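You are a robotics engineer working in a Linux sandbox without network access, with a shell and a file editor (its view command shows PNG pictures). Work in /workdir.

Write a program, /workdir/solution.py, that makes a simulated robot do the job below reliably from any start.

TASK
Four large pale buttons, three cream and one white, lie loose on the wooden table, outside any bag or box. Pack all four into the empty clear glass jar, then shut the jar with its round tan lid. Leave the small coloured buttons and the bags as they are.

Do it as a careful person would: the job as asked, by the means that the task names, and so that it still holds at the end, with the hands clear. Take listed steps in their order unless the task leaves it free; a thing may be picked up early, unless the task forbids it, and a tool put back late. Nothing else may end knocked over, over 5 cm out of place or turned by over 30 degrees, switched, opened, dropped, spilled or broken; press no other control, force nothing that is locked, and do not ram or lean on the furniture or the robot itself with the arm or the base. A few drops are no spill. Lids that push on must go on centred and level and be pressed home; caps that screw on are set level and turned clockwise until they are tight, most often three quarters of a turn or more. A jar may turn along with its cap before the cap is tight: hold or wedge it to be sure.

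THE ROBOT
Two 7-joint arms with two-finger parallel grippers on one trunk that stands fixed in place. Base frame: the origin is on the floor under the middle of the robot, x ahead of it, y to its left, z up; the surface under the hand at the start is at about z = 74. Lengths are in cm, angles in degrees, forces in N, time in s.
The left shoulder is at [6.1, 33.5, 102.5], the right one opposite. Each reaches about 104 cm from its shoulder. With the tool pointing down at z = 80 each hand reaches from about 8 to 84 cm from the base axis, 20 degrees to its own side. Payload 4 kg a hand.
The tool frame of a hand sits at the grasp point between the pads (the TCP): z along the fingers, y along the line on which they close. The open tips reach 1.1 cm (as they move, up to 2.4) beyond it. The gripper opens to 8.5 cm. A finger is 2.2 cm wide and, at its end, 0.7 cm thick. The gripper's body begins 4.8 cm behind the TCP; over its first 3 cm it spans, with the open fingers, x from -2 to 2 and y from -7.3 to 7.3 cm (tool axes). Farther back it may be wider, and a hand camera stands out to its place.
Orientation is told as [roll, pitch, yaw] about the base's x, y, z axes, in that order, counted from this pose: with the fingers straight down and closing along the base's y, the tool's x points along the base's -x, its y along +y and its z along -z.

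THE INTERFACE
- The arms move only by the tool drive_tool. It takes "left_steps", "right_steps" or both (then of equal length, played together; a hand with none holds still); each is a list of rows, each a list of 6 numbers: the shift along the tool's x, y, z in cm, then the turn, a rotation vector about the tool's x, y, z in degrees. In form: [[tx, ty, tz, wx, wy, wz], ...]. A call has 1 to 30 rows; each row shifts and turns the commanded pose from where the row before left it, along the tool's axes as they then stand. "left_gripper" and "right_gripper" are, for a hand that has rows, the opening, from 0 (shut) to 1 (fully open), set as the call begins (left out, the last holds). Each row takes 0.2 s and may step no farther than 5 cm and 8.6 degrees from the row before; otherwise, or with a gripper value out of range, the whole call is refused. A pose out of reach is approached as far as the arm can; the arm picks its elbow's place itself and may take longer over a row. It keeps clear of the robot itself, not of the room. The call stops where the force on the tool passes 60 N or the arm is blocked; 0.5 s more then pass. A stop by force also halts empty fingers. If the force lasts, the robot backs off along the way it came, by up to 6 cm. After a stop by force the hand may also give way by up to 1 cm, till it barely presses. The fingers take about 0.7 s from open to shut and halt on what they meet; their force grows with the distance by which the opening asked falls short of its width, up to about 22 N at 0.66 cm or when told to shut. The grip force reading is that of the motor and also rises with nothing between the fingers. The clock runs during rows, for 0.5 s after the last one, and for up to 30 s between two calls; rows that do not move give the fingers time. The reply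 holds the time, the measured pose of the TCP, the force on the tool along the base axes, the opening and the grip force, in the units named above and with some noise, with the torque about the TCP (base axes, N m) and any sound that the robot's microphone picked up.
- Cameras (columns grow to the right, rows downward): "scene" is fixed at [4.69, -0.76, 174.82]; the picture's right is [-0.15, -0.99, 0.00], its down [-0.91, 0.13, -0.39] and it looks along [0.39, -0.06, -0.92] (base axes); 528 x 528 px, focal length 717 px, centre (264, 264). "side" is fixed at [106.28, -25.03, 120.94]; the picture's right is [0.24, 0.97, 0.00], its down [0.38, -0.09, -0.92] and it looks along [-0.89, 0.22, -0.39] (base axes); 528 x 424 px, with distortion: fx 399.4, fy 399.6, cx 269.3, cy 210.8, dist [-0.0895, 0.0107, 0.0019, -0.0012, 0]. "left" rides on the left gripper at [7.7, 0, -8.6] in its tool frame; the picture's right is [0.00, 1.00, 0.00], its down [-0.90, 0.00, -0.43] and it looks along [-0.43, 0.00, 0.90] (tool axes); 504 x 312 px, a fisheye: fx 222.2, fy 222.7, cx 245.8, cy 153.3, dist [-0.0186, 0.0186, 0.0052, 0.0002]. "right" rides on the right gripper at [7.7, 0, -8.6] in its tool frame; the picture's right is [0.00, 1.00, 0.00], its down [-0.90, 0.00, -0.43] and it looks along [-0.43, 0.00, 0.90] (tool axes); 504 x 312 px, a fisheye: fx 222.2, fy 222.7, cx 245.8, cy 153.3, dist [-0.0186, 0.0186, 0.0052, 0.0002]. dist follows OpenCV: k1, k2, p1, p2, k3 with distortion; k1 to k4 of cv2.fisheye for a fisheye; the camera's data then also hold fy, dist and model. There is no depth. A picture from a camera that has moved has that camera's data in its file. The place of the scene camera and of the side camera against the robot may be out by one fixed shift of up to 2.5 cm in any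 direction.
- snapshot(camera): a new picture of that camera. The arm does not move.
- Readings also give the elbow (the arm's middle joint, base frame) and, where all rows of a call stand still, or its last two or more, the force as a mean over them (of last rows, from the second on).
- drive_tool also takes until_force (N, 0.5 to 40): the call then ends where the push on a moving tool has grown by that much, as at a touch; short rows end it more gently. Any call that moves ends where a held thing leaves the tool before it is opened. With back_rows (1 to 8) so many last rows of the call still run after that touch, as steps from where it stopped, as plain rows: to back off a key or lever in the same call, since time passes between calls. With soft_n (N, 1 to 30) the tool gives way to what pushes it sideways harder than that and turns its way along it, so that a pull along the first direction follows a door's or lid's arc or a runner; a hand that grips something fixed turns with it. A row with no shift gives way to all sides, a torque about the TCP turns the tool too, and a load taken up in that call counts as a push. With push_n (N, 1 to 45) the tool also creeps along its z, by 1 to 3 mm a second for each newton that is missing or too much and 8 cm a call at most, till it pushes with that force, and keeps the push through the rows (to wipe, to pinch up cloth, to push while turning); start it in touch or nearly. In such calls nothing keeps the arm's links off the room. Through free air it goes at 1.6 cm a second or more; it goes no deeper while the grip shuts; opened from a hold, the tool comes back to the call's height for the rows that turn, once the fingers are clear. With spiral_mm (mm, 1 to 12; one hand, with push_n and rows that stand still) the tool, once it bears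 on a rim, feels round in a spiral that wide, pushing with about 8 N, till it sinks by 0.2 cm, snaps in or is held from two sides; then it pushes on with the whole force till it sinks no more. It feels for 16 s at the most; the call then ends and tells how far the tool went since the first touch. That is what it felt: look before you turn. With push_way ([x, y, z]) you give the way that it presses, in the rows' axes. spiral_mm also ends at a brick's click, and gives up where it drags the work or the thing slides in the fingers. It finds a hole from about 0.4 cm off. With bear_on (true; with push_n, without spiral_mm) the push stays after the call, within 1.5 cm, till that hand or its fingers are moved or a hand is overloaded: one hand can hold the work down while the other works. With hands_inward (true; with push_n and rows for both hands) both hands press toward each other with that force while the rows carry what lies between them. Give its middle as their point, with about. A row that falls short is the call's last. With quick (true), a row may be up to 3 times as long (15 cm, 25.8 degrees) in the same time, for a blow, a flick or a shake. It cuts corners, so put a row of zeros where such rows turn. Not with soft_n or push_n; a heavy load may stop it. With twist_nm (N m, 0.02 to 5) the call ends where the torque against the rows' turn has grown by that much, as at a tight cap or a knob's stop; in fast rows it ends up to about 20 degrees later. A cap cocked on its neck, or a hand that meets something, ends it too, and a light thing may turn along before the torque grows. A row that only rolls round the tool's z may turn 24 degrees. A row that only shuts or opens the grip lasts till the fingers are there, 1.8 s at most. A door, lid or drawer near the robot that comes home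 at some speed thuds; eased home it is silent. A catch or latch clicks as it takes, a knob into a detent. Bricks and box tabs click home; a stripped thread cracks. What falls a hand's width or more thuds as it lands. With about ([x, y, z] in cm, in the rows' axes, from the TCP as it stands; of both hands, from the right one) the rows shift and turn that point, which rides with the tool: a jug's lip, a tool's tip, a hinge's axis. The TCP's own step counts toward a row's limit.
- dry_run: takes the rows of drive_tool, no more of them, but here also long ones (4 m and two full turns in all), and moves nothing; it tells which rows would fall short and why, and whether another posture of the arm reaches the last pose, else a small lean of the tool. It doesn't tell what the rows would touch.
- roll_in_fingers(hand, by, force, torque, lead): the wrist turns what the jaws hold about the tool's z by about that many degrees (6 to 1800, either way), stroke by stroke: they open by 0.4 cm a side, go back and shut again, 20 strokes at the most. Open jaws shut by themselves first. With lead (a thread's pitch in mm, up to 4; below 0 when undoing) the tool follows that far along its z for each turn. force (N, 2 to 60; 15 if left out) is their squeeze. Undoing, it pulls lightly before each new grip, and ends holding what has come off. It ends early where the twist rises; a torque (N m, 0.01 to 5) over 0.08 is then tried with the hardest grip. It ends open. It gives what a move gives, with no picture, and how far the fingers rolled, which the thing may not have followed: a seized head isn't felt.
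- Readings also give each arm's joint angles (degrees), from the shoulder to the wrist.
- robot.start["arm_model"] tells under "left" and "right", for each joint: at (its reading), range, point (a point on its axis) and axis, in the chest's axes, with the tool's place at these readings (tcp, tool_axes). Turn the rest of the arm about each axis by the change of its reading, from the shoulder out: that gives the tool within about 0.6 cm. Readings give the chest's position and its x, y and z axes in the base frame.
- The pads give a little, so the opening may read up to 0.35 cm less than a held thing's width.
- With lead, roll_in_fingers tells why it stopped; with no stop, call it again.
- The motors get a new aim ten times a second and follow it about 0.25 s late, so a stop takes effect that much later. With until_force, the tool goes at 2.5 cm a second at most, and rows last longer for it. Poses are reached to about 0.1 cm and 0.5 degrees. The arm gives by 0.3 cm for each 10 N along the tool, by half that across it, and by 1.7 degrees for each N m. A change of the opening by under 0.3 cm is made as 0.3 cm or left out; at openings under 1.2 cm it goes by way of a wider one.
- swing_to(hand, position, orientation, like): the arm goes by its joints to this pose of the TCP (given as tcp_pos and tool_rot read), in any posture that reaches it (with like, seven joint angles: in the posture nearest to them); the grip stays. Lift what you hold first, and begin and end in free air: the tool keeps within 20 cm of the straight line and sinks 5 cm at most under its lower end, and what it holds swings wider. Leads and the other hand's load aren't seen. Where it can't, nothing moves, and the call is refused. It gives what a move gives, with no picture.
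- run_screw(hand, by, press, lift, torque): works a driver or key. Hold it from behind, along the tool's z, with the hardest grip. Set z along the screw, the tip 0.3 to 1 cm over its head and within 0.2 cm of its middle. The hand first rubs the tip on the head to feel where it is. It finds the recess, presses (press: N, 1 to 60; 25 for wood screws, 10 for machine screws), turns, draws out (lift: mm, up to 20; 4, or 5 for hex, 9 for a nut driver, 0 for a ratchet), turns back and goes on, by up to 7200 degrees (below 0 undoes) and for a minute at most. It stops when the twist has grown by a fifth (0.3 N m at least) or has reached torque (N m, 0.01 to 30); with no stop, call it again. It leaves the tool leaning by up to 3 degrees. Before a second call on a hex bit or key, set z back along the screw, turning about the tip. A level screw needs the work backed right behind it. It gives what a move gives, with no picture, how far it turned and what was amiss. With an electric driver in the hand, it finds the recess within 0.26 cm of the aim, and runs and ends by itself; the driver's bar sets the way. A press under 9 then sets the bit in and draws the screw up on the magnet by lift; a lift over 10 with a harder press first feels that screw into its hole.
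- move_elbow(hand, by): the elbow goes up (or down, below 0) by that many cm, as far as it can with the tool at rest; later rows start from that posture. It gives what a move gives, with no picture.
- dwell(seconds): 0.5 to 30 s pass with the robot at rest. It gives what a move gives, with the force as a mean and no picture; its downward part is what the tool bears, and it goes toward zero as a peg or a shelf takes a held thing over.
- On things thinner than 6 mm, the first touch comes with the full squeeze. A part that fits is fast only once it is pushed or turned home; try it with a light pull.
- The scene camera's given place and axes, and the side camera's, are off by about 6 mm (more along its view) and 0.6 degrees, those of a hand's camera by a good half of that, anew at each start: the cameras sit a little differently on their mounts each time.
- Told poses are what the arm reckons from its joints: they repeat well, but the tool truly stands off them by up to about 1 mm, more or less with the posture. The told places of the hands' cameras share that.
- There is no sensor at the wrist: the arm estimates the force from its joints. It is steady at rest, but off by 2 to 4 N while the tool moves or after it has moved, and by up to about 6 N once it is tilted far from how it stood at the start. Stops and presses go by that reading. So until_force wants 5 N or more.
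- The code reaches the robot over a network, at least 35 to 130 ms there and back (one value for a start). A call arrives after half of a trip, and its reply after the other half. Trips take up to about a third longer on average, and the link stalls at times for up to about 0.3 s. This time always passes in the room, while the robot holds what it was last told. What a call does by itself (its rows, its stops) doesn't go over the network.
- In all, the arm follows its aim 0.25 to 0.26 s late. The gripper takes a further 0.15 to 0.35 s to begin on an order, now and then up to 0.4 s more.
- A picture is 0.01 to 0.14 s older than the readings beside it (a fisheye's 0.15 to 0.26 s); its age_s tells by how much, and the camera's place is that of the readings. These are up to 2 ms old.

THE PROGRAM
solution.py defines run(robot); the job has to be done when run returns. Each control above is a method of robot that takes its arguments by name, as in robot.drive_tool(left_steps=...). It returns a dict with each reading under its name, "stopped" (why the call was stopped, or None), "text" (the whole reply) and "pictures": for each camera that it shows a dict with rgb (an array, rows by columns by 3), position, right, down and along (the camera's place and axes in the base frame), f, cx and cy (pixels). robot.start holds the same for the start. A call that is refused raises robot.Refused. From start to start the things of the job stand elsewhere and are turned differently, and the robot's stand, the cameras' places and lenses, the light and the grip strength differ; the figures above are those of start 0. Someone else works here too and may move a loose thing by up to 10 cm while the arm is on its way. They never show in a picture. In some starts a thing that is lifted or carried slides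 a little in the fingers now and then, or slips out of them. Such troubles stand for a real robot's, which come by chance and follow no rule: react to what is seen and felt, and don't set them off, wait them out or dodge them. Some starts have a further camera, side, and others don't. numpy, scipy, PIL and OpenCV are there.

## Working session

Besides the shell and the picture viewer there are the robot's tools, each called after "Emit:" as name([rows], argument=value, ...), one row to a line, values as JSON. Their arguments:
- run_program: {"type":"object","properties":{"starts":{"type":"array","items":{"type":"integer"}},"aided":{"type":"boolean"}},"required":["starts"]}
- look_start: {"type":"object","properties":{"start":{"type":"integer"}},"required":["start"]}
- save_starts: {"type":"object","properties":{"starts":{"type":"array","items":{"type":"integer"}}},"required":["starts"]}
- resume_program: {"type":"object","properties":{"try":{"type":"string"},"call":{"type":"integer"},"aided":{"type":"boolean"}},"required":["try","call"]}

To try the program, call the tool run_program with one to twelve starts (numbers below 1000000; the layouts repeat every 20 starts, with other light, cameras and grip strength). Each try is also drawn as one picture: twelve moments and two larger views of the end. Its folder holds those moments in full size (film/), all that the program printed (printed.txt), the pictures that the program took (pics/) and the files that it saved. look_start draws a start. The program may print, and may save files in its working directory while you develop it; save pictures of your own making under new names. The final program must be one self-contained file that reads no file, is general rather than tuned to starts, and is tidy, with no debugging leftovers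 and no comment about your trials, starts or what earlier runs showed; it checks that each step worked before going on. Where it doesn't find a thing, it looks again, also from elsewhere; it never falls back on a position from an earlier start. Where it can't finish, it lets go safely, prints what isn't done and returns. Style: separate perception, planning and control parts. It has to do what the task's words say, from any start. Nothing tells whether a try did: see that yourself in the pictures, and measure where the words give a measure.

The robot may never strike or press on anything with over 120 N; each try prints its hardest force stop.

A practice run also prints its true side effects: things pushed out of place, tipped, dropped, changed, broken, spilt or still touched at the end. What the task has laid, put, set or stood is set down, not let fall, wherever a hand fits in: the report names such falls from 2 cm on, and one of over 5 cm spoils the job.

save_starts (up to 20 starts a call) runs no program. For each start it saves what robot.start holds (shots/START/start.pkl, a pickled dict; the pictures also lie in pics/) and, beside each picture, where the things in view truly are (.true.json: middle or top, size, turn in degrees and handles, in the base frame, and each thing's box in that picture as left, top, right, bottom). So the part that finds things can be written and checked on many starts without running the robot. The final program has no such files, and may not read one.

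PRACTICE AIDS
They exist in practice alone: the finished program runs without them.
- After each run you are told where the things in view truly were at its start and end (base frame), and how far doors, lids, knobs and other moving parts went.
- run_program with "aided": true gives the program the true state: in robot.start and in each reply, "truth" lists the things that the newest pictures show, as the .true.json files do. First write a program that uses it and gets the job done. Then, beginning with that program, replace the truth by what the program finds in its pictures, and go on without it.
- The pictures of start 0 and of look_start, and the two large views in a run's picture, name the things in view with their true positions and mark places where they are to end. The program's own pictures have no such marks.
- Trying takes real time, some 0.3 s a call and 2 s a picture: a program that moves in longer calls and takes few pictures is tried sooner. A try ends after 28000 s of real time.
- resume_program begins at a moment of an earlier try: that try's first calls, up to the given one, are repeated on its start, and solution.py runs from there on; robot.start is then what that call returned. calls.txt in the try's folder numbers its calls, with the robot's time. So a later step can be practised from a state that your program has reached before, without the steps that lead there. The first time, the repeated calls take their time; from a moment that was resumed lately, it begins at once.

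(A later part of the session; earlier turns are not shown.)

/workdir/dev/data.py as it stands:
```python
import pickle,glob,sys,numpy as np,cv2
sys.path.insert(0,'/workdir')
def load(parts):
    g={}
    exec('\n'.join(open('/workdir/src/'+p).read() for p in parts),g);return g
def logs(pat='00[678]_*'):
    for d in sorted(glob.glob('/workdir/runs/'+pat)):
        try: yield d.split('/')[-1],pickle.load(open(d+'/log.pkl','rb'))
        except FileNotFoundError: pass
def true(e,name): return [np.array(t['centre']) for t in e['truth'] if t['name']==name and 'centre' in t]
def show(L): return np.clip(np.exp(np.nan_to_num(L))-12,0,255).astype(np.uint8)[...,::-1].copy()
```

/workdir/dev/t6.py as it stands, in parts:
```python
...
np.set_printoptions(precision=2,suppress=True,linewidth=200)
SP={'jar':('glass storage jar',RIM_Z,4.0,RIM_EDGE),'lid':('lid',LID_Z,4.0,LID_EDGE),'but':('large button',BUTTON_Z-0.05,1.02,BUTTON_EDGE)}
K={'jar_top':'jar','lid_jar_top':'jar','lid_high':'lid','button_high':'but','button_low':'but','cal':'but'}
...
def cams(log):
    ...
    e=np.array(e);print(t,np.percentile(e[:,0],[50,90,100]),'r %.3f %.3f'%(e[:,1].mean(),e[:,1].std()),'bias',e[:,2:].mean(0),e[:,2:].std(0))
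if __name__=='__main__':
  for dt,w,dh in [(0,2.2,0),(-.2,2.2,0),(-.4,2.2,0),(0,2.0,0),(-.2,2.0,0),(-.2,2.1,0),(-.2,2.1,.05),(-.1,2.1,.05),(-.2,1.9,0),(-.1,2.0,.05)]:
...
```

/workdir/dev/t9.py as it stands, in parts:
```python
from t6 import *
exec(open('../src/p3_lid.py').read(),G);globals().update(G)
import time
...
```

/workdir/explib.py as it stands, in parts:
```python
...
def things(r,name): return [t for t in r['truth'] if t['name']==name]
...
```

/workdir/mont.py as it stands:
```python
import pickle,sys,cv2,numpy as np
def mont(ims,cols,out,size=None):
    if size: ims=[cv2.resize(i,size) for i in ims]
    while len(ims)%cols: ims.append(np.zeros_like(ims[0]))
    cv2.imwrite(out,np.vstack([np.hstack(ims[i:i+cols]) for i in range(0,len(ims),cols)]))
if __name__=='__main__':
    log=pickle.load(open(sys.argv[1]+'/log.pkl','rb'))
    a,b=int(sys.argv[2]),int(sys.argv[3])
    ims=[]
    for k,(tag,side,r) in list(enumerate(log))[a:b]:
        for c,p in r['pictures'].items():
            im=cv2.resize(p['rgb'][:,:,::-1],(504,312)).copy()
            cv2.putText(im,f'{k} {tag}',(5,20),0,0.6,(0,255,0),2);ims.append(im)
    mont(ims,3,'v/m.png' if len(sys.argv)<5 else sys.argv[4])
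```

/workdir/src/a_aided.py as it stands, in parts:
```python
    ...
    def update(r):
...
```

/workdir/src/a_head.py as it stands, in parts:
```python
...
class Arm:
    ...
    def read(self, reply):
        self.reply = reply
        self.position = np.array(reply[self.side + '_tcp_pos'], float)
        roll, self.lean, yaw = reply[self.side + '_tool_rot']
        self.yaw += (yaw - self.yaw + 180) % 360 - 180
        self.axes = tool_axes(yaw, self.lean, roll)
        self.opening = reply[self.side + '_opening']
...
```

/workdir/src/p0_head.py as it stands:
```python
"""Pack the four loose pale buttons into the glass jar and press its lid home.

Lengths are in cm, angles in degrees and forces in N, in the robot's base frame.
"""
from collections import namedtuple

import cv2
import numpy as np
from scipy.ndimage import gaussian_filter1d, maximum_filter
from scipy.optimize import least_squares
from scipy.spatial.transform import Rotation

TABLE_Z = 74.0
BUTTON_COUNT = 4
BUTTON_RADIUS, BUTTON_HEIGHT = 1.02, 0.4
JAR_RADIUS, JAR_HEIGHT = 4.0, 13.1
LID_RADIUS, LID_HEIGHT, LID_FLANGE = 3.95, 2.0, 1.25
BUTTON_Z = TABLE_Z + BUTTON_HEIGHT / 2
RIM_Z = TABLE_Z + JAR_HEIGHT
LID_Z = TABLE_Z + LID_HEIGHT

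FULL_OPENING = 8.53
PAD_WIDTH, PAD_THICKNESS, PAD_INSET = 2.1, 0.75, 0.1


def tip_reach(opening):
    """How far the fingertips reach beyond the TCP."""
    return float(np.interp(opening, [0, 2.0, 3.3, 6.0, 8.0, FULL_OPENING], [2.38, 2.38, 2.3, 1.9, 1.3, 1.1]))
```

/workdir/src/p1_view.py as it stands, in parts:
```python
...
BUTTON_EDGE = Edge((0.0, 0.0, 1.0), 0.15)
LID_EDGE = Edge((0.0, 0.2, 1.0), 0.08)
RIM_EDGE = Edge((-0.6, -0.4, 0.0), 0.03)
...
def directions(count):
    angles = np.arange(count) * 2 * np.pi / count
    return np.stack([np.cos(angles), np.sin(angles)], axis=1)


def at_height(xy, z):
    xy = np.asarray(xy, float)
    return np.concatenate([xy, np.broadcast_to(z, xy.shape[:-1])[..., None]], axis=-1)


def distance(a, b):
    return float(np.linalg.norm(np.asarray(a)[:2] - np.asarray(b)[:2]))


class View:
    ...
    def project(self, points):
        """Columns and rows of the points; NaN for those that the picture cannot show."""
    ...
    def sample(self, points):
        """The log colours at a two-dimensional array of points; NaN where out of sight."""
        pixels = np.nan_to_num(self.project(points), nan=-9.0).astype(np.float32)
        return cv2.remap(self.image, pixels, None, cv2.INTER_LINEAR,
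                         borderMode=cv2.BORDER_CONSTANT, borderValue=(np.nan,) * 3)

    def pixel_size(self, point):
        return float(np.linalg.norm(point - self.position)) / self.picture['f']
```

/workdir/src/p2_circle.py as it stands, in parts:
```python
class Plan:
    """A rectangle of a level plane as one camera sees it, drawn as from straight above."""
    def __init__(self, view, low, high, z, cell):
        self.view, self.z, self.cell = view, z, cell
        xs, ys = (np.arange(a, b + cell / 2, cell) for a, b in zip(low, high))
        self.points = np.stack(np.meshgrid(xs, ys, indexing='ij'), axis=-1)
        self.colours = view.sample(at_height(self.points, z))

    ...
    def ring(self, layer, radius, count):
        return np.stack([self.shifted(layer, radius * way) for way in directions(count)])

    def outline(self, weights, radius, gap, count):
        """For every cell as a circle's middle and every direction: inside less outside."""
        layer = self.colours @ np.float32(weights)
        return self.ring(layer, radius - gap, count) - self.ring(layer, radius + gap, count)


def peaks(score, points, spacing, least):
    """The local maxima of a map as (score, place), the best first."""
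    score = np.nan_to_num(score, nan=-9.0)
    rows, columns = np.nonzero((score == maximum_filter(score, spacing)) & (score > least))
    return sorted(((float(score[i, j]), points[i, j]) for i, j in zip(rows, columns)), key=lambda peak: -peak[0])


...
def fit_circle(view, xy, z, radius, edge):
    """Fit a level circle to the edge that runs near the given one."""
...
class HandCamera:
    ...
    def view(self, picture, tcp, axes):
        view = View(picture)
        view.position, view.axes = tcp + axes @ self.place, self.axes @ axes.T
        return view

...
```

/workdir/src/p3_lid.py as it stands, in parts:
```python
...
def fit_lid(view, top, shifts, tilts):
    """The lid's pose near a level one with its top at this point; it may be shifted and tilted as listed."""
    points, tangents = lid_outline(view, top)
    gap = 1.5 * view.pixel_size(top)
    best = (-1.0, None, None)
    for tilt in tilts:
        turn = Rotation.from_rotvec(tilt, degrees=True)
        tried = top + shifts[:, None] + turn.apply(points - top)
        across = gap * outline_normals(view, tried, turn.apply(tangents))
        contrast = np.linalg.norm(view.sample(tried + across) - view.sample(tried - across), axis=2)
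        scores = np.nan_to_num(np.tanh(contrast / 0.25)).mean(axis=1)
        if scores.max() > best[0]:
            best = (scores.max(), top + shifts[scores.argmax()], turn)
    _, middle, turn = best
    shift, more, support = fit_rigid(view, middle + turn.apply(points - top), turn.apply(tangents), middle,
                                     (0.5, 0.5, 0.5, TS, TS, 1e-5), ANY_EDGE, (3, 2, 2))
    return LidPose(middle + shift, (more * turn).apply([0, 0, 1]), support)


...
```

```bash
cd /workdir && sed -i 's/(0.5, 0.5, 0.5, TS, TS, 1e-5)/(0.5, 0.5, 0.5, 0.005, 0.005, 1e-5)/' src/p3_lid.py && cat > src/p4_find.py <<'E'


Sighting = namedtuple('Sighting', 'xy score')


def square(xy, half):
    return np.asarray(xy)[:2] - half, np.asarray(xy)[:2] + half


def woodiness(colours):
    """Near 1 for the table's orange, near 0 for grey, pale, dark and otherwise coloured things."""
    red, green, blue = np.moveaxis(colours, -1, 0)
    return np.nan_to_num(np.clip((red - blue - 0.45) / 0.25, 0, 1) * np.clip((green - blue - 0.2) / 0.15, 0, 1)
                         * (red > green) * (red > 4.2))


def find_buttons(view, low, high):
    """Pale discs of a large button's size that lie by themselves on the wood, the clearest first."""
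    plan = Plan(view, low, high, BUTTON_Z, 0.2)
    blue = cv2.GaussianBlur(plan.colours[..., 2], (5, 5), 0.8)
    contrast = plan.ring(blue, 0.62, 12) - plan.ring(blue, 1.55, 12)
    found = []
    for score, xy in peaks(np.sort(np.nan_to_num(contrast), axis=0)[1:4].mean(axis=0), plan.points, 9, 0.2)[:40]:
        circle = fit_circle(view, xy, BUTTON_Z, BUTTON_RADIUS, BUTTON_EDGE)
        rings = view.sample(at_height(circle.centre + np.array([0.6, 1.7, 2.5, 3.3])[:, None, None] * directions(24), BUTTON_Z))
        face, ground = np.median(rings[0], axis=0), np.median(rings[1], axis=0)
        found.append((circle.centre,score,circle.radius,circle.support,face,ground,woodiness(rings[1:]).mean(axis=1),view.pixel_size(at_height(xy,BUTTON_Z))))
    return found


def jar_evidence(view, low, high):
    """A map of how well the darker outline of the jar shows, were it to stand at each cell."""
    ways, scores = directions(24), 0.0
    for z, side in ((RIM_Z, 1), (TABLE_Z, -1)):
        plan = Plan(view, low, high, z, 0.25)
        outward = np.moveaxis((plan.points - view.position[:2]) @ ways.T, -1, 0) + JAR_RADIUS
        steps = np.nan_to_num(np.tanh(plan.outline(RIM_EDGE.weights, JAR_RADIUS, 0.35, len(ways)) / 0.06))
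        scores = scores + np.where(side * outward > 0, steps, 0.0).mean(axis=0)
    return scores, plan.points


def lid_evidence(view, low, high, z=LID_Z):
    plan = Plan(view, low, high, z, 0.25)
    return np.nan_to_num(np.tanh(plan.outline(LID_EDGE.weights, LID_RADIUS, 0.45, 24) / 0.2)).mean(axis=0), plan.points
E
cd dev && cat > t10.py <<'E'
from t6 import *
for p in('p3_lid.py','p4_find.py'):exec(open('../src/'+p).read(),G)
globals().update(G)
import time
low,high=np.array([12,-62.]),np.array([100,62.])
if __name__=='__main__':
  TP=[];FP=[];crops=[]
  for name,log in L:
    H,_=cams(log);S=[e for e in log if e['tag']=='survey' and e['cam'] in H]
    V=[H[e['cam']].view(e['pic'],e['tcp'],e['axes']) for e in S]
    T={n:list({tuple(c) for e in log[:9] for c in true(e,n)}) for n in('large button','glass storage jar','lid')}
    t0=time.time();J=[jar_evidence(v,low,high) for v in V];t1=time.time()
    pts=J[0][1];j=T['glass storage jar'][0]
    def rep(m,c):
        P=peaks(m,pts,13,-1);a=[p for p in P if distance(p[1],c)<1.5];b=[p for p in P if distance(p[1],c)>=1.5]
        return '%.2f/%.2f'%(a[0][0] if a else 0,b[0][0])
    D=[lid_evidence(v,low,high) for v in V]
    print(name,'jar',[rep(m,j) for m,_ in J],rep(sum(m for m,_ in J),j),'lid',[rep(m,T['lid'][0]) for m,_ in D],rep(sum(m for m,_ in D),T['lid'][0]),'%.1fs'%(t1-t0))
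    best={b:[] for b in T['large button']}
    for v in V:
        for f in find_buttons(v,low,high):
            b=min(best,key=lambda b:distance(b,f[0]));row=np.r_[f[0],f[1],f[2],f[3],f[4],f[5],f[6],f[7]]
            if distance(b,f[0])<1.2: TP.append(row);best[b].append(round(f[1],2))
            else:
                FP.append(row);g=np.linspace(-4,4,80);crops.append(show(v.sample(at_height(np.stack(np.meshgrid(f[0][0]+g,f[0][1]+g),-1),74.2))))
    print('    ',[(b[:2],s) for b,s in best.items() if len(s)<2 and b[1]<56])
  pickle.dump((np.array(TP),np.array(FP),crops),open('/tmp/b.pkl','wb'))
  print('x y score r sup face ground wood pix');print(np.percentile(TP,[0,5,50,95,100],axis=0));print(len(FP))
E
python t10.py
```

```text
006_start1 jar ['0.80/0.74', '0.66/0.78', '0.72/0.71', '0.66/0.73'] 2.76/2.21 lid ['0.99/0.74', '0.99/0.69', '1.00/0.71', '0.75/0.79'] 3.68/2.04 0.7s
     []
006_start2 jar ['0.68/0.77', '0.87/0.76', '0.56/0.72', '0.82/0.73'] 2.79/1.94 lid ['0.98/0.83', '0.99/0.67', '1.00/0.75', '0.75/0.79'] 3.66/2.22 0.7s
     []
007_start3 jar ['0.62/0.76', '0.24/0.86', '0.75/0.74', '0.17/0.72'] 1.65/1.84 lid ['0.98/0.72', '0.97/0.87', '1.00/0.88', '0.64/0.80'] 3.47/2.54 0.7s
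     []
007_start5 jar ['0.37/0.74', '0.60/0.76', '0.27/0.73', '0.96/0.72'] 1.94/1.88 lid ['0.99/0.75', '1.00/0.63', '0.99/0.79', '0.78/0.81'] 3.70/2.47 0.7s
     []
007_start8 jar ['0.00/0.65', '0.89/0.83', '0.40/0.77', '0.52/0.68'] 1.56/1.93 lid ['0.66/0.73', '0.99/0.67', '0.99/0.72', '1.00/0.64'] 3.63/1.65 0.7s
     []
007_start9 jar ['0.66/0.80', '0.86/0.85', '0.44/0.79', '0.83/0.74'] 2.68/1.87 lid ['0.99/0.78', '0.75/0.73', '1.00/0.74', '0.66/0.79'] 3.37/2.26 0.6s
     []
008_start10 jar ['0.62/0.82', '0.00/0.78', '0.86/0.72', '0.00/0.79'] 1.45/2.20 lid ['0.99/0.77', '1.00/0.68', '0.99/0.74', '0.74/0.81'] 3.71/2.19 0.6s
     []
008_start14 jar ['0.00/0.73', '0.92/0.85', '0.00/0.71', '0.58/0.72'] 2.11/1.79 lid ['0.84/0.76', '0.99/0.66', '0.99/0.78', '1.00/0.75'] 3.77/1.72 0.7s
     []
008_start15 jar ['0.91/0.82', '0.58/0.82', '0.60/0.69', '0.47/0.71'] 2.45/1.96 lid ['0.99/0.73', '0.81/0.75', '1.00/0.81', '0.62/0.80'] 3.34/2.38 0.7s
     []
008_start17 jar ['0.67/0.66', '0.62/0.83', '0.30/0.75', '0.68/0.78'] 1.90/1.83 lid ['0.89/0.72', '1.00/0.71', '0.99/0.68', '1.00/0.79'] 3.79/1.80 0.7s
     []
x y score r sup face ground wood pix
[[ 21.34 -35.27   0.2    0.76   0.74   5.15   5.09   4.89    nan    nan    nan   0.03   0.14   0.19   0.19]
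 [ 25.16 -34.73   0.35   0.97   1.     5.27   5.21   5.01    nan    nan    nan   0.54   0.6    0.59   0.19]
 [ 48.51  -0.95   0.67   1.04   1.     5.46   5.42   5.28    nan    nan    nan   1.     1.     1.     0.23]
 [ 74.93  33.84   0.89   1.08   1.     5.59   5.58   5.52    nan    nan    nan   1.     1.     1.     0.31]
 [ 76.45  38.1    1.04   1.12   1.     5.59   5.59   5.57    nan    nan    nan   1.     1.     1.     0.37]]
426
```

```bash
cd /workdir/dev && cat > t11.py <<'E'
from t10 import *
ims=[]
for name,log in L:
    if name not in('007_start3','007_start5','007_start8','008_start10','008_start17'):continue
    H,_=cams(log);S=[e for e in log if e['tag']=='survey' and e['cam'] in H]
    j=[c for e in log[:9] for c in true(e,'glass storage jar')][0]
    for e in S:
        v=H[e['cam']].view(e['pic'],e['tcp'],e['axes']);p=v.project(j[None])[0]
        p=np.nan_to_num(p);im=cv2.getRectSubPix(e['pic']['rgb'][:,:,::-1].copy(),(150,90),(float(p[0]),float(p[1])))
        ims.append(cv2.resize(im,None,fx=2.3,fy=2.3,interpolation=cv2.INTER_CUBIC))
mont(ims,4,'/workdir/v/m.png')
E
python t11.py
```

```text
(no output)
```

View /workdir/v/m.png

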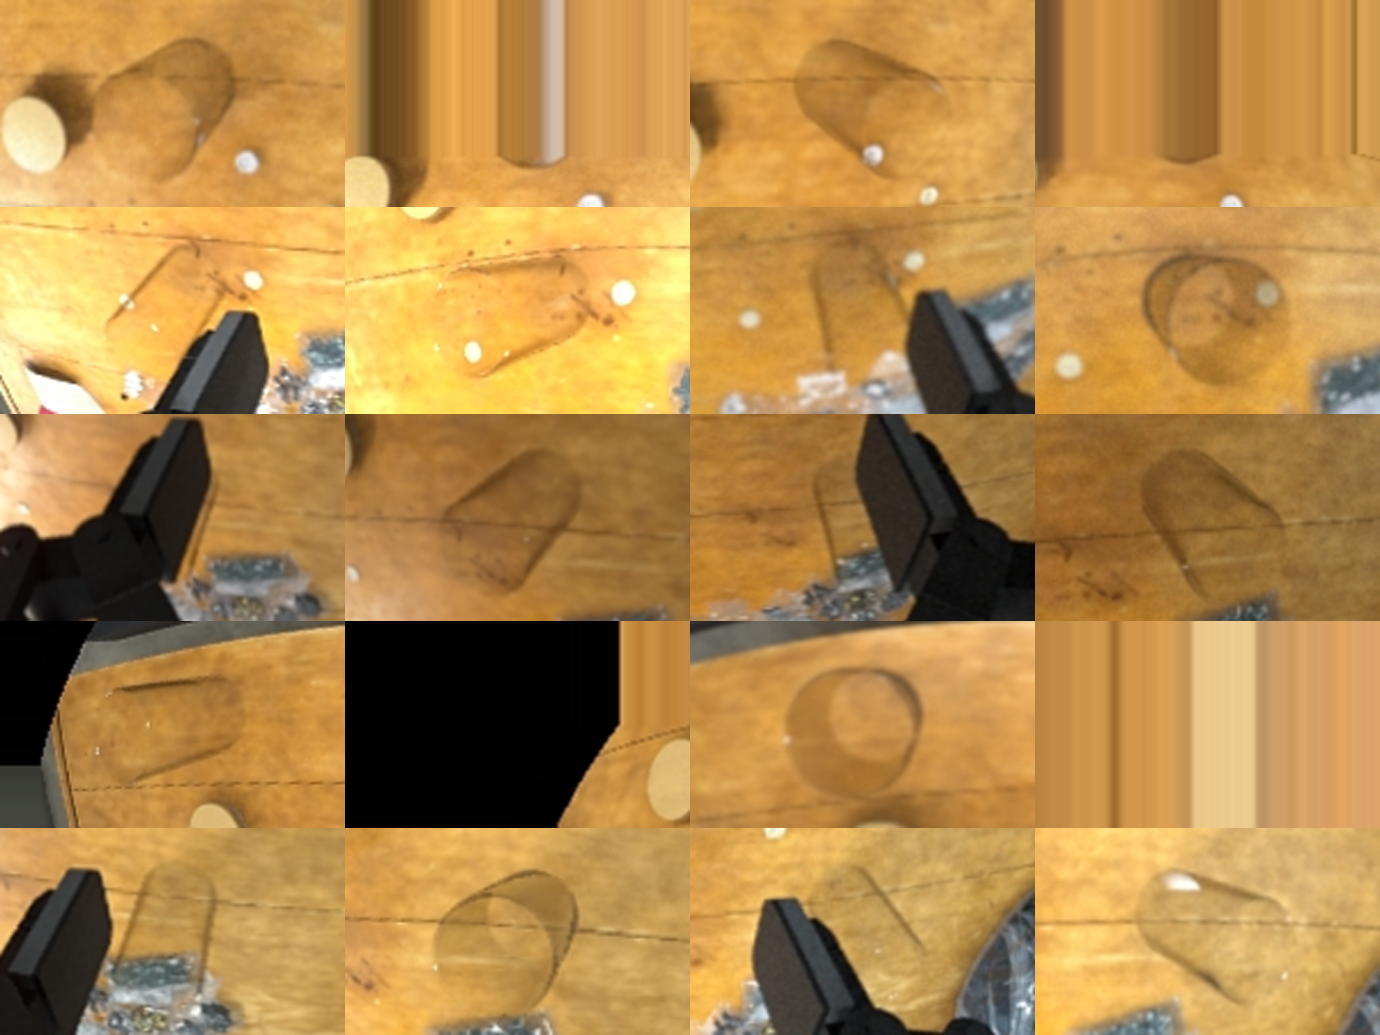

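```bash
cd /workdir && cat > src/p4_find.py <<'E'


def square(xy, half):
    return np.asarray(xy)[:2] - half, np.asarray(xy)[:2] + half


def woodiness(colours):
    """Near 1 for the table's orange, near 0 for grey, pale, dark and otherwise coloured things."""
    red, green, blue = np.moveaxis(colours, -1, 0)
    return np.nan_to_num(np.clip((red - blue - 0.35) / 0.2, 0, 1) * np.clip((green - blue - 0.15) / 0.15, 0, 1)
                         * (red > green - 0.03) * (red > 4.3))


def jar_outline(view, places):
    """For each place, points on the silhouette of a jar standing there, and their outward directions."""
    away = places - view.position[:2]
    bearing = np.arctan2(away[:, 1], away[:, 0])[:, None]
    flank = np.arccos(np.maximum(-JAR_RADIUS / (np.linalg.norm(away, axis=1) + 1e-6), -1))[:, None]
    arc, heights = np.linspace(-0.9, 0.9, 10), np.linspace(TABLE_Z + 1, RIM_Z - 1, 7)
    overhead = flank > 3.1
    angles = bearing + np.hstack([flank * arc, np.pi + np.where(overhead, np.pi, np.pi - flank) * arc,
                                  np.repeat(flank, len(heights), axis=1), np.repeat(-flank, len(heights), axis=1)])
    z = np.where(overhead, RIM_Z, np.r_[[RIM_Z] * len(arc), [TABLE_Z] * len(arc), heights, heights])
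    ways = np.stack([np.cos(angles), np.sin(angles)], axis=-1)
    return at_height(places[:, None] + JAR_RADIUS * ways, z), at_height(ways, 0.0)


def jar_evidence(view, places):
    """How much of the silhouette at each place shows as glass does: the same wood, a little darker."""
    scores = []
    for part in np.array_split(places, len(places) // 4000 + 1):
        points, ways = jar_outline(view, part)
        gap = 1.3 * np.linalg.norm(points - view.position, axis=2, keepdims=True) / view.picture['f']
        inside, outside = view.sample(points - gap * ways), view.sample(points + gap * ways)
        darker = np.nan_to_num(outside - inside)
        shade = darker[..., :2].mean(axis=2)
        plain = (np.abs(darker[..., 2] - shade) < 0.3) & (np.abs(shade) < 0.5)
        scores.append((np.tanh(shade / 0.06) * plain * woodiness(outside)).mean(axis=1))
    return np.concatenate(scores)


def find_jar(views, low, high, cell=0.4):
    """Likely places of the jar as (score, place), the best first."""
    places = grid(low, high, cell)
    score = sum(jar_evidence(view, places.reshape(-1, 2)) for view in views) / len(views)
    return peaks(score.reshape(places.shape[:2]), places, int(3 / cell), 0.05)


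def lid_evidence(plan):
    """How much each cell looks like the lid's middle: an even tan disc with an edge all round."""
    edge = np.nan_to_num(np.tanh(plan.outline(LID_EDGE.weights, LID_RADIUS, 0.45, 24) / 0.2)).mean(axis=0)
    face = plan.ring(plan.colours, 2.6, 12)
    red, green, blue = np.moveaxis(face.mean(axis=0), -1, 0)
    tan = (red - blue > 0.25) & (red > green - 0.02) & (red - green < 0.35)
    return edge * tan * np.nan_to_num(np.clip(2 - face.std(axis=0).max(axis=-1) / 0.12, 0, 1))


def find_lid(views, low, high, z=LID_Z):
    """Likely places of the lid as (score, place), the best first."""
    plans = [Plan(view, low, high, z, 0.25) for view in views]
    scores = np.sort([lid_evidence(plan) for plan in plans], axis=0)
    return peaks(scores[-2:].mean(axis=0), plans[0].points, 13, 0.5)


def find_buttons(view, low, high):
    """Pale discs of a large button's size that lie by themselves on the wood, the clearest first."""
    plan = Plan(view, low, high, BUTTON_Z, 0.2)
    blue = cv2.GaussianBlur(plan.colours[..., 2], (5, 5), 0.8)
    contrast = plan.ring(blue, 0.62, 12) - plan.ring(blue, 1.55, 12)
    found = []
    for score, xy in peaks(np.sort(np.nan_to_num(contrast), axis=0)[1:4].mean(axis=0), plan.points, 9, 0.2)[:40]:
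        circle = fit_circle(view, xy, BUTTON_Z, BUTTON_RADIUS, BUTTON_EDGE)
        rings = view.sample(at_height(circle.centre + np.array([0.6, 1.7, 2.5, 3.3])[:, None, None] * directions(24), BUTTON_Z))
        face, ground = np.median(rings[0], axis=0), np.median(np.nan_to_num(rings[1]), axis=0)
        found.append((circle.centre,score,circle.radius,circle.support,face,ground,woodiness(rings[1:]).mean(axis=1),view.pixel_size(at_height(xy,BUTTON_Z))))
    return found
E
python - <<'E'
p='/workdir/src/p2_circle.py';s=open(p).read()
s=s.replace('''        xs, ys = (np.arange(a, b + cell / 2, cell) for a, b in zip(low, high))
        self.points = np.stack(np.meshgrid(xs, ys, indexing='ij'), axis=-1)
''','''        self.points = grid(low, high, cell)
''')
open(p,'w').write(s)
p='/workdir/src/p1_view.py';s=open(p).read()
s=s.replace('''def at_height''','''def grid(low, high, cell):
    return np.stack(np.meshgrid(*(np.arange(a, b + cell / 2, cell) for a, b in zip(low, high)), indexing='ij'), axis=-1)


def at_height''')
open(p,'w').write(s)
p='/workdir/dev/t10.py';s=open(p).read()
a=s.index('    t0=time.time()');b=s.index('    best={')
s=s[:a]+'''    j=T['glass storage jar'][0]
    def rep(P,c):
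        a=[p for p in P if distance(p[1],c)<1.5];b=[p for p in P if distance(p[1],c)>=1.5]
        return '%.2f/%.2f'%(a[0][0] if a else 0,b[0][0] if b else 0)
    t0=time.time();J=find_jar(V,low,high);t1=time.time()
    print(name,'jar',rep(J,j),[rep(find_jar([v],*square(j,12)),j) for v in V],'lid',rep(find_lid(V,low,high),T['lid'][0]),'%.1fs %.1fs'%(t1-t0,time.time()-t1))
'''+s[b:]
s=s.replace("    print('    ',[(b[:2],s) for b,s in best.items() if len(s)<2 and b[1]<56])\n","")
open(p,'w').write(s)
E
cd dev; python t10.py; cat > t12.py <<'E'
from data import *
from mont import mont
np.set_printoptions(precision=2,suppress=True,linewidth=200)
TP,FP,crops=pickle.load(open('/tmp/b.pkl','rb'))
def feats(A): return np.c_[A[:,2:5],A[:,5]-A[:,7],A[:,5]-A[:,6],A[:,5]-A[:,8],A[:,11:14]]
print('score r sup R-B R-G dR wood');print(np.percentile(feats(TP),[0,2,5,50,95,100],axis=0))
f=feats(FP);ok=(f[:,1]>0.88)&(f[:,1]<1.2)&(f[:,2]>0.75)&(f[:,3]<0.6)&(f[:,5]>-0.15)&(f[:,6]>0.3)
idx=np.nonzero(ok)[0];idx=idx[np.argsort(-f[idx,0])];print(len(idx));print(np.c_[FP[idx,:2],f[idx]][:24])
mont([cv2.resize(crops[i],(160,160)) for i in idx[:24]],8,'/workdir/v/m.png')
E
python t12.py
```

```text
006_start1 jar 0.73/0.28 ['0.85/0.39', '0.65/0.39', '0.77/0.41', '0.67/0.49'] lid 1.00/0.00 2.2s 0.6s
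006_start2 jar 0.77/0.31 ['0.75/0.31', '0.86/0.40', '0.59/0.30', '0.79/0.38'] lid 0.99/0.57 2.1s 0.5s
007_start3 jar 0.41/0.26 ['0.74/0.36', '0.20/0.45', '0.83/0.38', '0.16/0.35'] lid 0.99/0.73 2.1s 0.5s
007_start5 jar 0.59/0.24 ['0.53/0.31', '0.75/0.42', '0.51/0.44', '0.93/0.65'] lid 0.99/0.00 2.0s 0.5s
007_start8 jar 0.54/0.45 ['0.28/0.35', '0.89/0.33', '0.39/0.31', '0.71/0.35'] lid 1.00/0.50 2.1s 0.5s
007_start9 jar 0.75/0.30 ['0.80/0.38', '0.91/0.48', '0.71/0.32', '0.86/0.47'] lid 0.99/0.69 2.1s 0.5s
008_start10 jar 0.37/0.26 ['0.60/0.41', '0.00/0.22', '0.93/0.46', '0.00/0.24'] lid 0.99/0.53 2.2s 0.5s
008_start14 jar 0.50/0.42 ['0.34/0.32', '0.87/0.43', '0.00/0.31', '0.72/0.28'] lid 1.00/0.00 2.2s 0.5s
008_start15 jar 0.78/0.29 ['0.88/0.38', '0.82/0.61', '0.76/0.33', '0.66/0.36'] lid 0.99/0.69 2.4s 0.5s
008_start17 jar 0.55/0.33 ['0.63/0.31', '0.79/0.55', '0.44/0.29', '0.74/0.35'] lid 1.00/0.00 2.3s 0.6s
x y score r sup face ground wood pix
[[ 21.34 -35.27   0.2    0.76   0.74   5.15   5.09   4.89   4.92   4.61   4.02   0.29   0.47   0.49   0.19]
 [ 25.16 -34.73   0.35   0.97   1.     5.27   5.21   5.01   5.08   4.79   4.16   0.85   0.73   0.67   0.19]
 [ 48.51  -0.95   0.67   1.04   1.     5.46   5.42   5.28   5.35   5.07   4.45   1.     1.     1.     0.23]
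 [ 74.93  33.84   0.89   1.08   1.     5.59   5.58   5.52   5.57   5.37   4.91   1.     1.     1.     0.31]
 [ 76.45  38.1    1.04   1.12   1.     5.59   5.59   5.57   5.59   5.44   5.11   1.     1.     1.     0.37]]
426
score r sup R-B R-G dR wood
[[ 0.2   0.76  0.74 -0.02 -0.02 -0.01  0.29  0.47  0.49]
 [ 0.29  0.93  0.96 -0.01 -0.01  0.    0.67  0.62  0.62]
 [ 0.35  0.97  1.    0.02 -0.    0.01  0.85  0.73  0.67]
 [ 0.67  1.04  1.    0.18  0.04  0.11  1.    1.    1.  ]
 [ 0.89  1.08  1.    0.31  0.08  0.23  1.    1.    1.  ]
 [ 1.04  1.12  1.    0.37  0.1   0.3   1.    1.    1.  ]]
34
[[ 83.02   7.25   0.36   0.89   0.76   0.21   0.05   0.24   0.68   0.63   0.56]
 [ 73.66 -22.1    0.35   0.94   0.9    0.12   0.05   0.16   0.71   0.76   0.77]
 [ 96.86  -5.48   0.34   0.88   0.99   0.14   0.15   0.19   0.32   0.39   0.42]
 [ 90.85  -9.92   0.32   0.89   0.81   0.38   0.19   0.22   0.52   0.58   0.49]
 [ 69.6    0.38   0.3    0.95   0.92   0.22   0.12   0.21   0.32   0.42   0.22]
 [ 82.8  -53.74   0.3    0.95   0.82   0.33   0.13   0.42   0.4    0.3    0.22]
 [ 93.93 -27.61   0.26   0.89   0.76   0.18   0.08   0.06   0.71   0.73   0.86]
 [ 85.42 -53.79   0.25   0.95   0.76   0.36   0.16   0.46   0.41   0.3    0.24]
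 [ 88.92 -53.73   0.25   0.95   0.76   0.36   0.15   0.38   0.41   0.34   0.27]
 [ 90.75  13.99   0.24   1.1    0.82   0.51   0.13   0.25   0.63   0.61   0.42]
 [ 74.45   4.43   0.24   0.91   0.83   0.39   0.15   0.03   0.66   0.66   0.67]
 [ 73.31 -22.68   0.24   1.02   0.83   0.04   0.02   0.03   0.6    0.7    0.67]
 [ 66.84 -54.72   0.23   1.09   0.81   0.56   0.2    0.3    0.84   0.68   0.61]
 [ 61.07 -54.62   0.23   1.05   0.79   0.6    0.22   0.33   0.9    0.73   0.66]
 [ 79.76  15.3    0.23   0.98   0.92   0.22   0.08   0.04   0.77   0.7    0.72]
 [ 87.68 -53.76   0.23   0.91   0.76   0.34   0.15   0.46   0.4    0.3    0.28]
 [ 87.84  10.68   0.22   1.06   0.78   0.54   0.2    0.03   0.64   0.62   0.49]
 [ 49.85 -54.57   0.22   1.04   0.78   0.53   0.2    0.26   0.85   0.69   0.58]
 [ 83.2  -55.62   0.22   1.01   0.81   0.23   0.01   0.41   0.32   0.23   0.17]
 [ 73.73 -22.69   0.21   1.16   0.76   0.04   0.     0.01   0.65   0.7    0.64]
 [ 44.93 -54.58   0.21   1.05   0.76   0.57   0.23   0.3    0.86   0.69   0.65]
 [ 82.83 -53.25   0.21   0.98   0.76   0.46   0.18   0.32   0.51   0.45   0.47]
 [ 90.26 -53.72   0.21   0.92   0.79   0.34   0.16   0.32   0.4    0.37   0.24]
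 [ 97.19   5.13   0.21   0.98   1.     0.28   0.16   0.13   0.33   0.38   0.44]]
```

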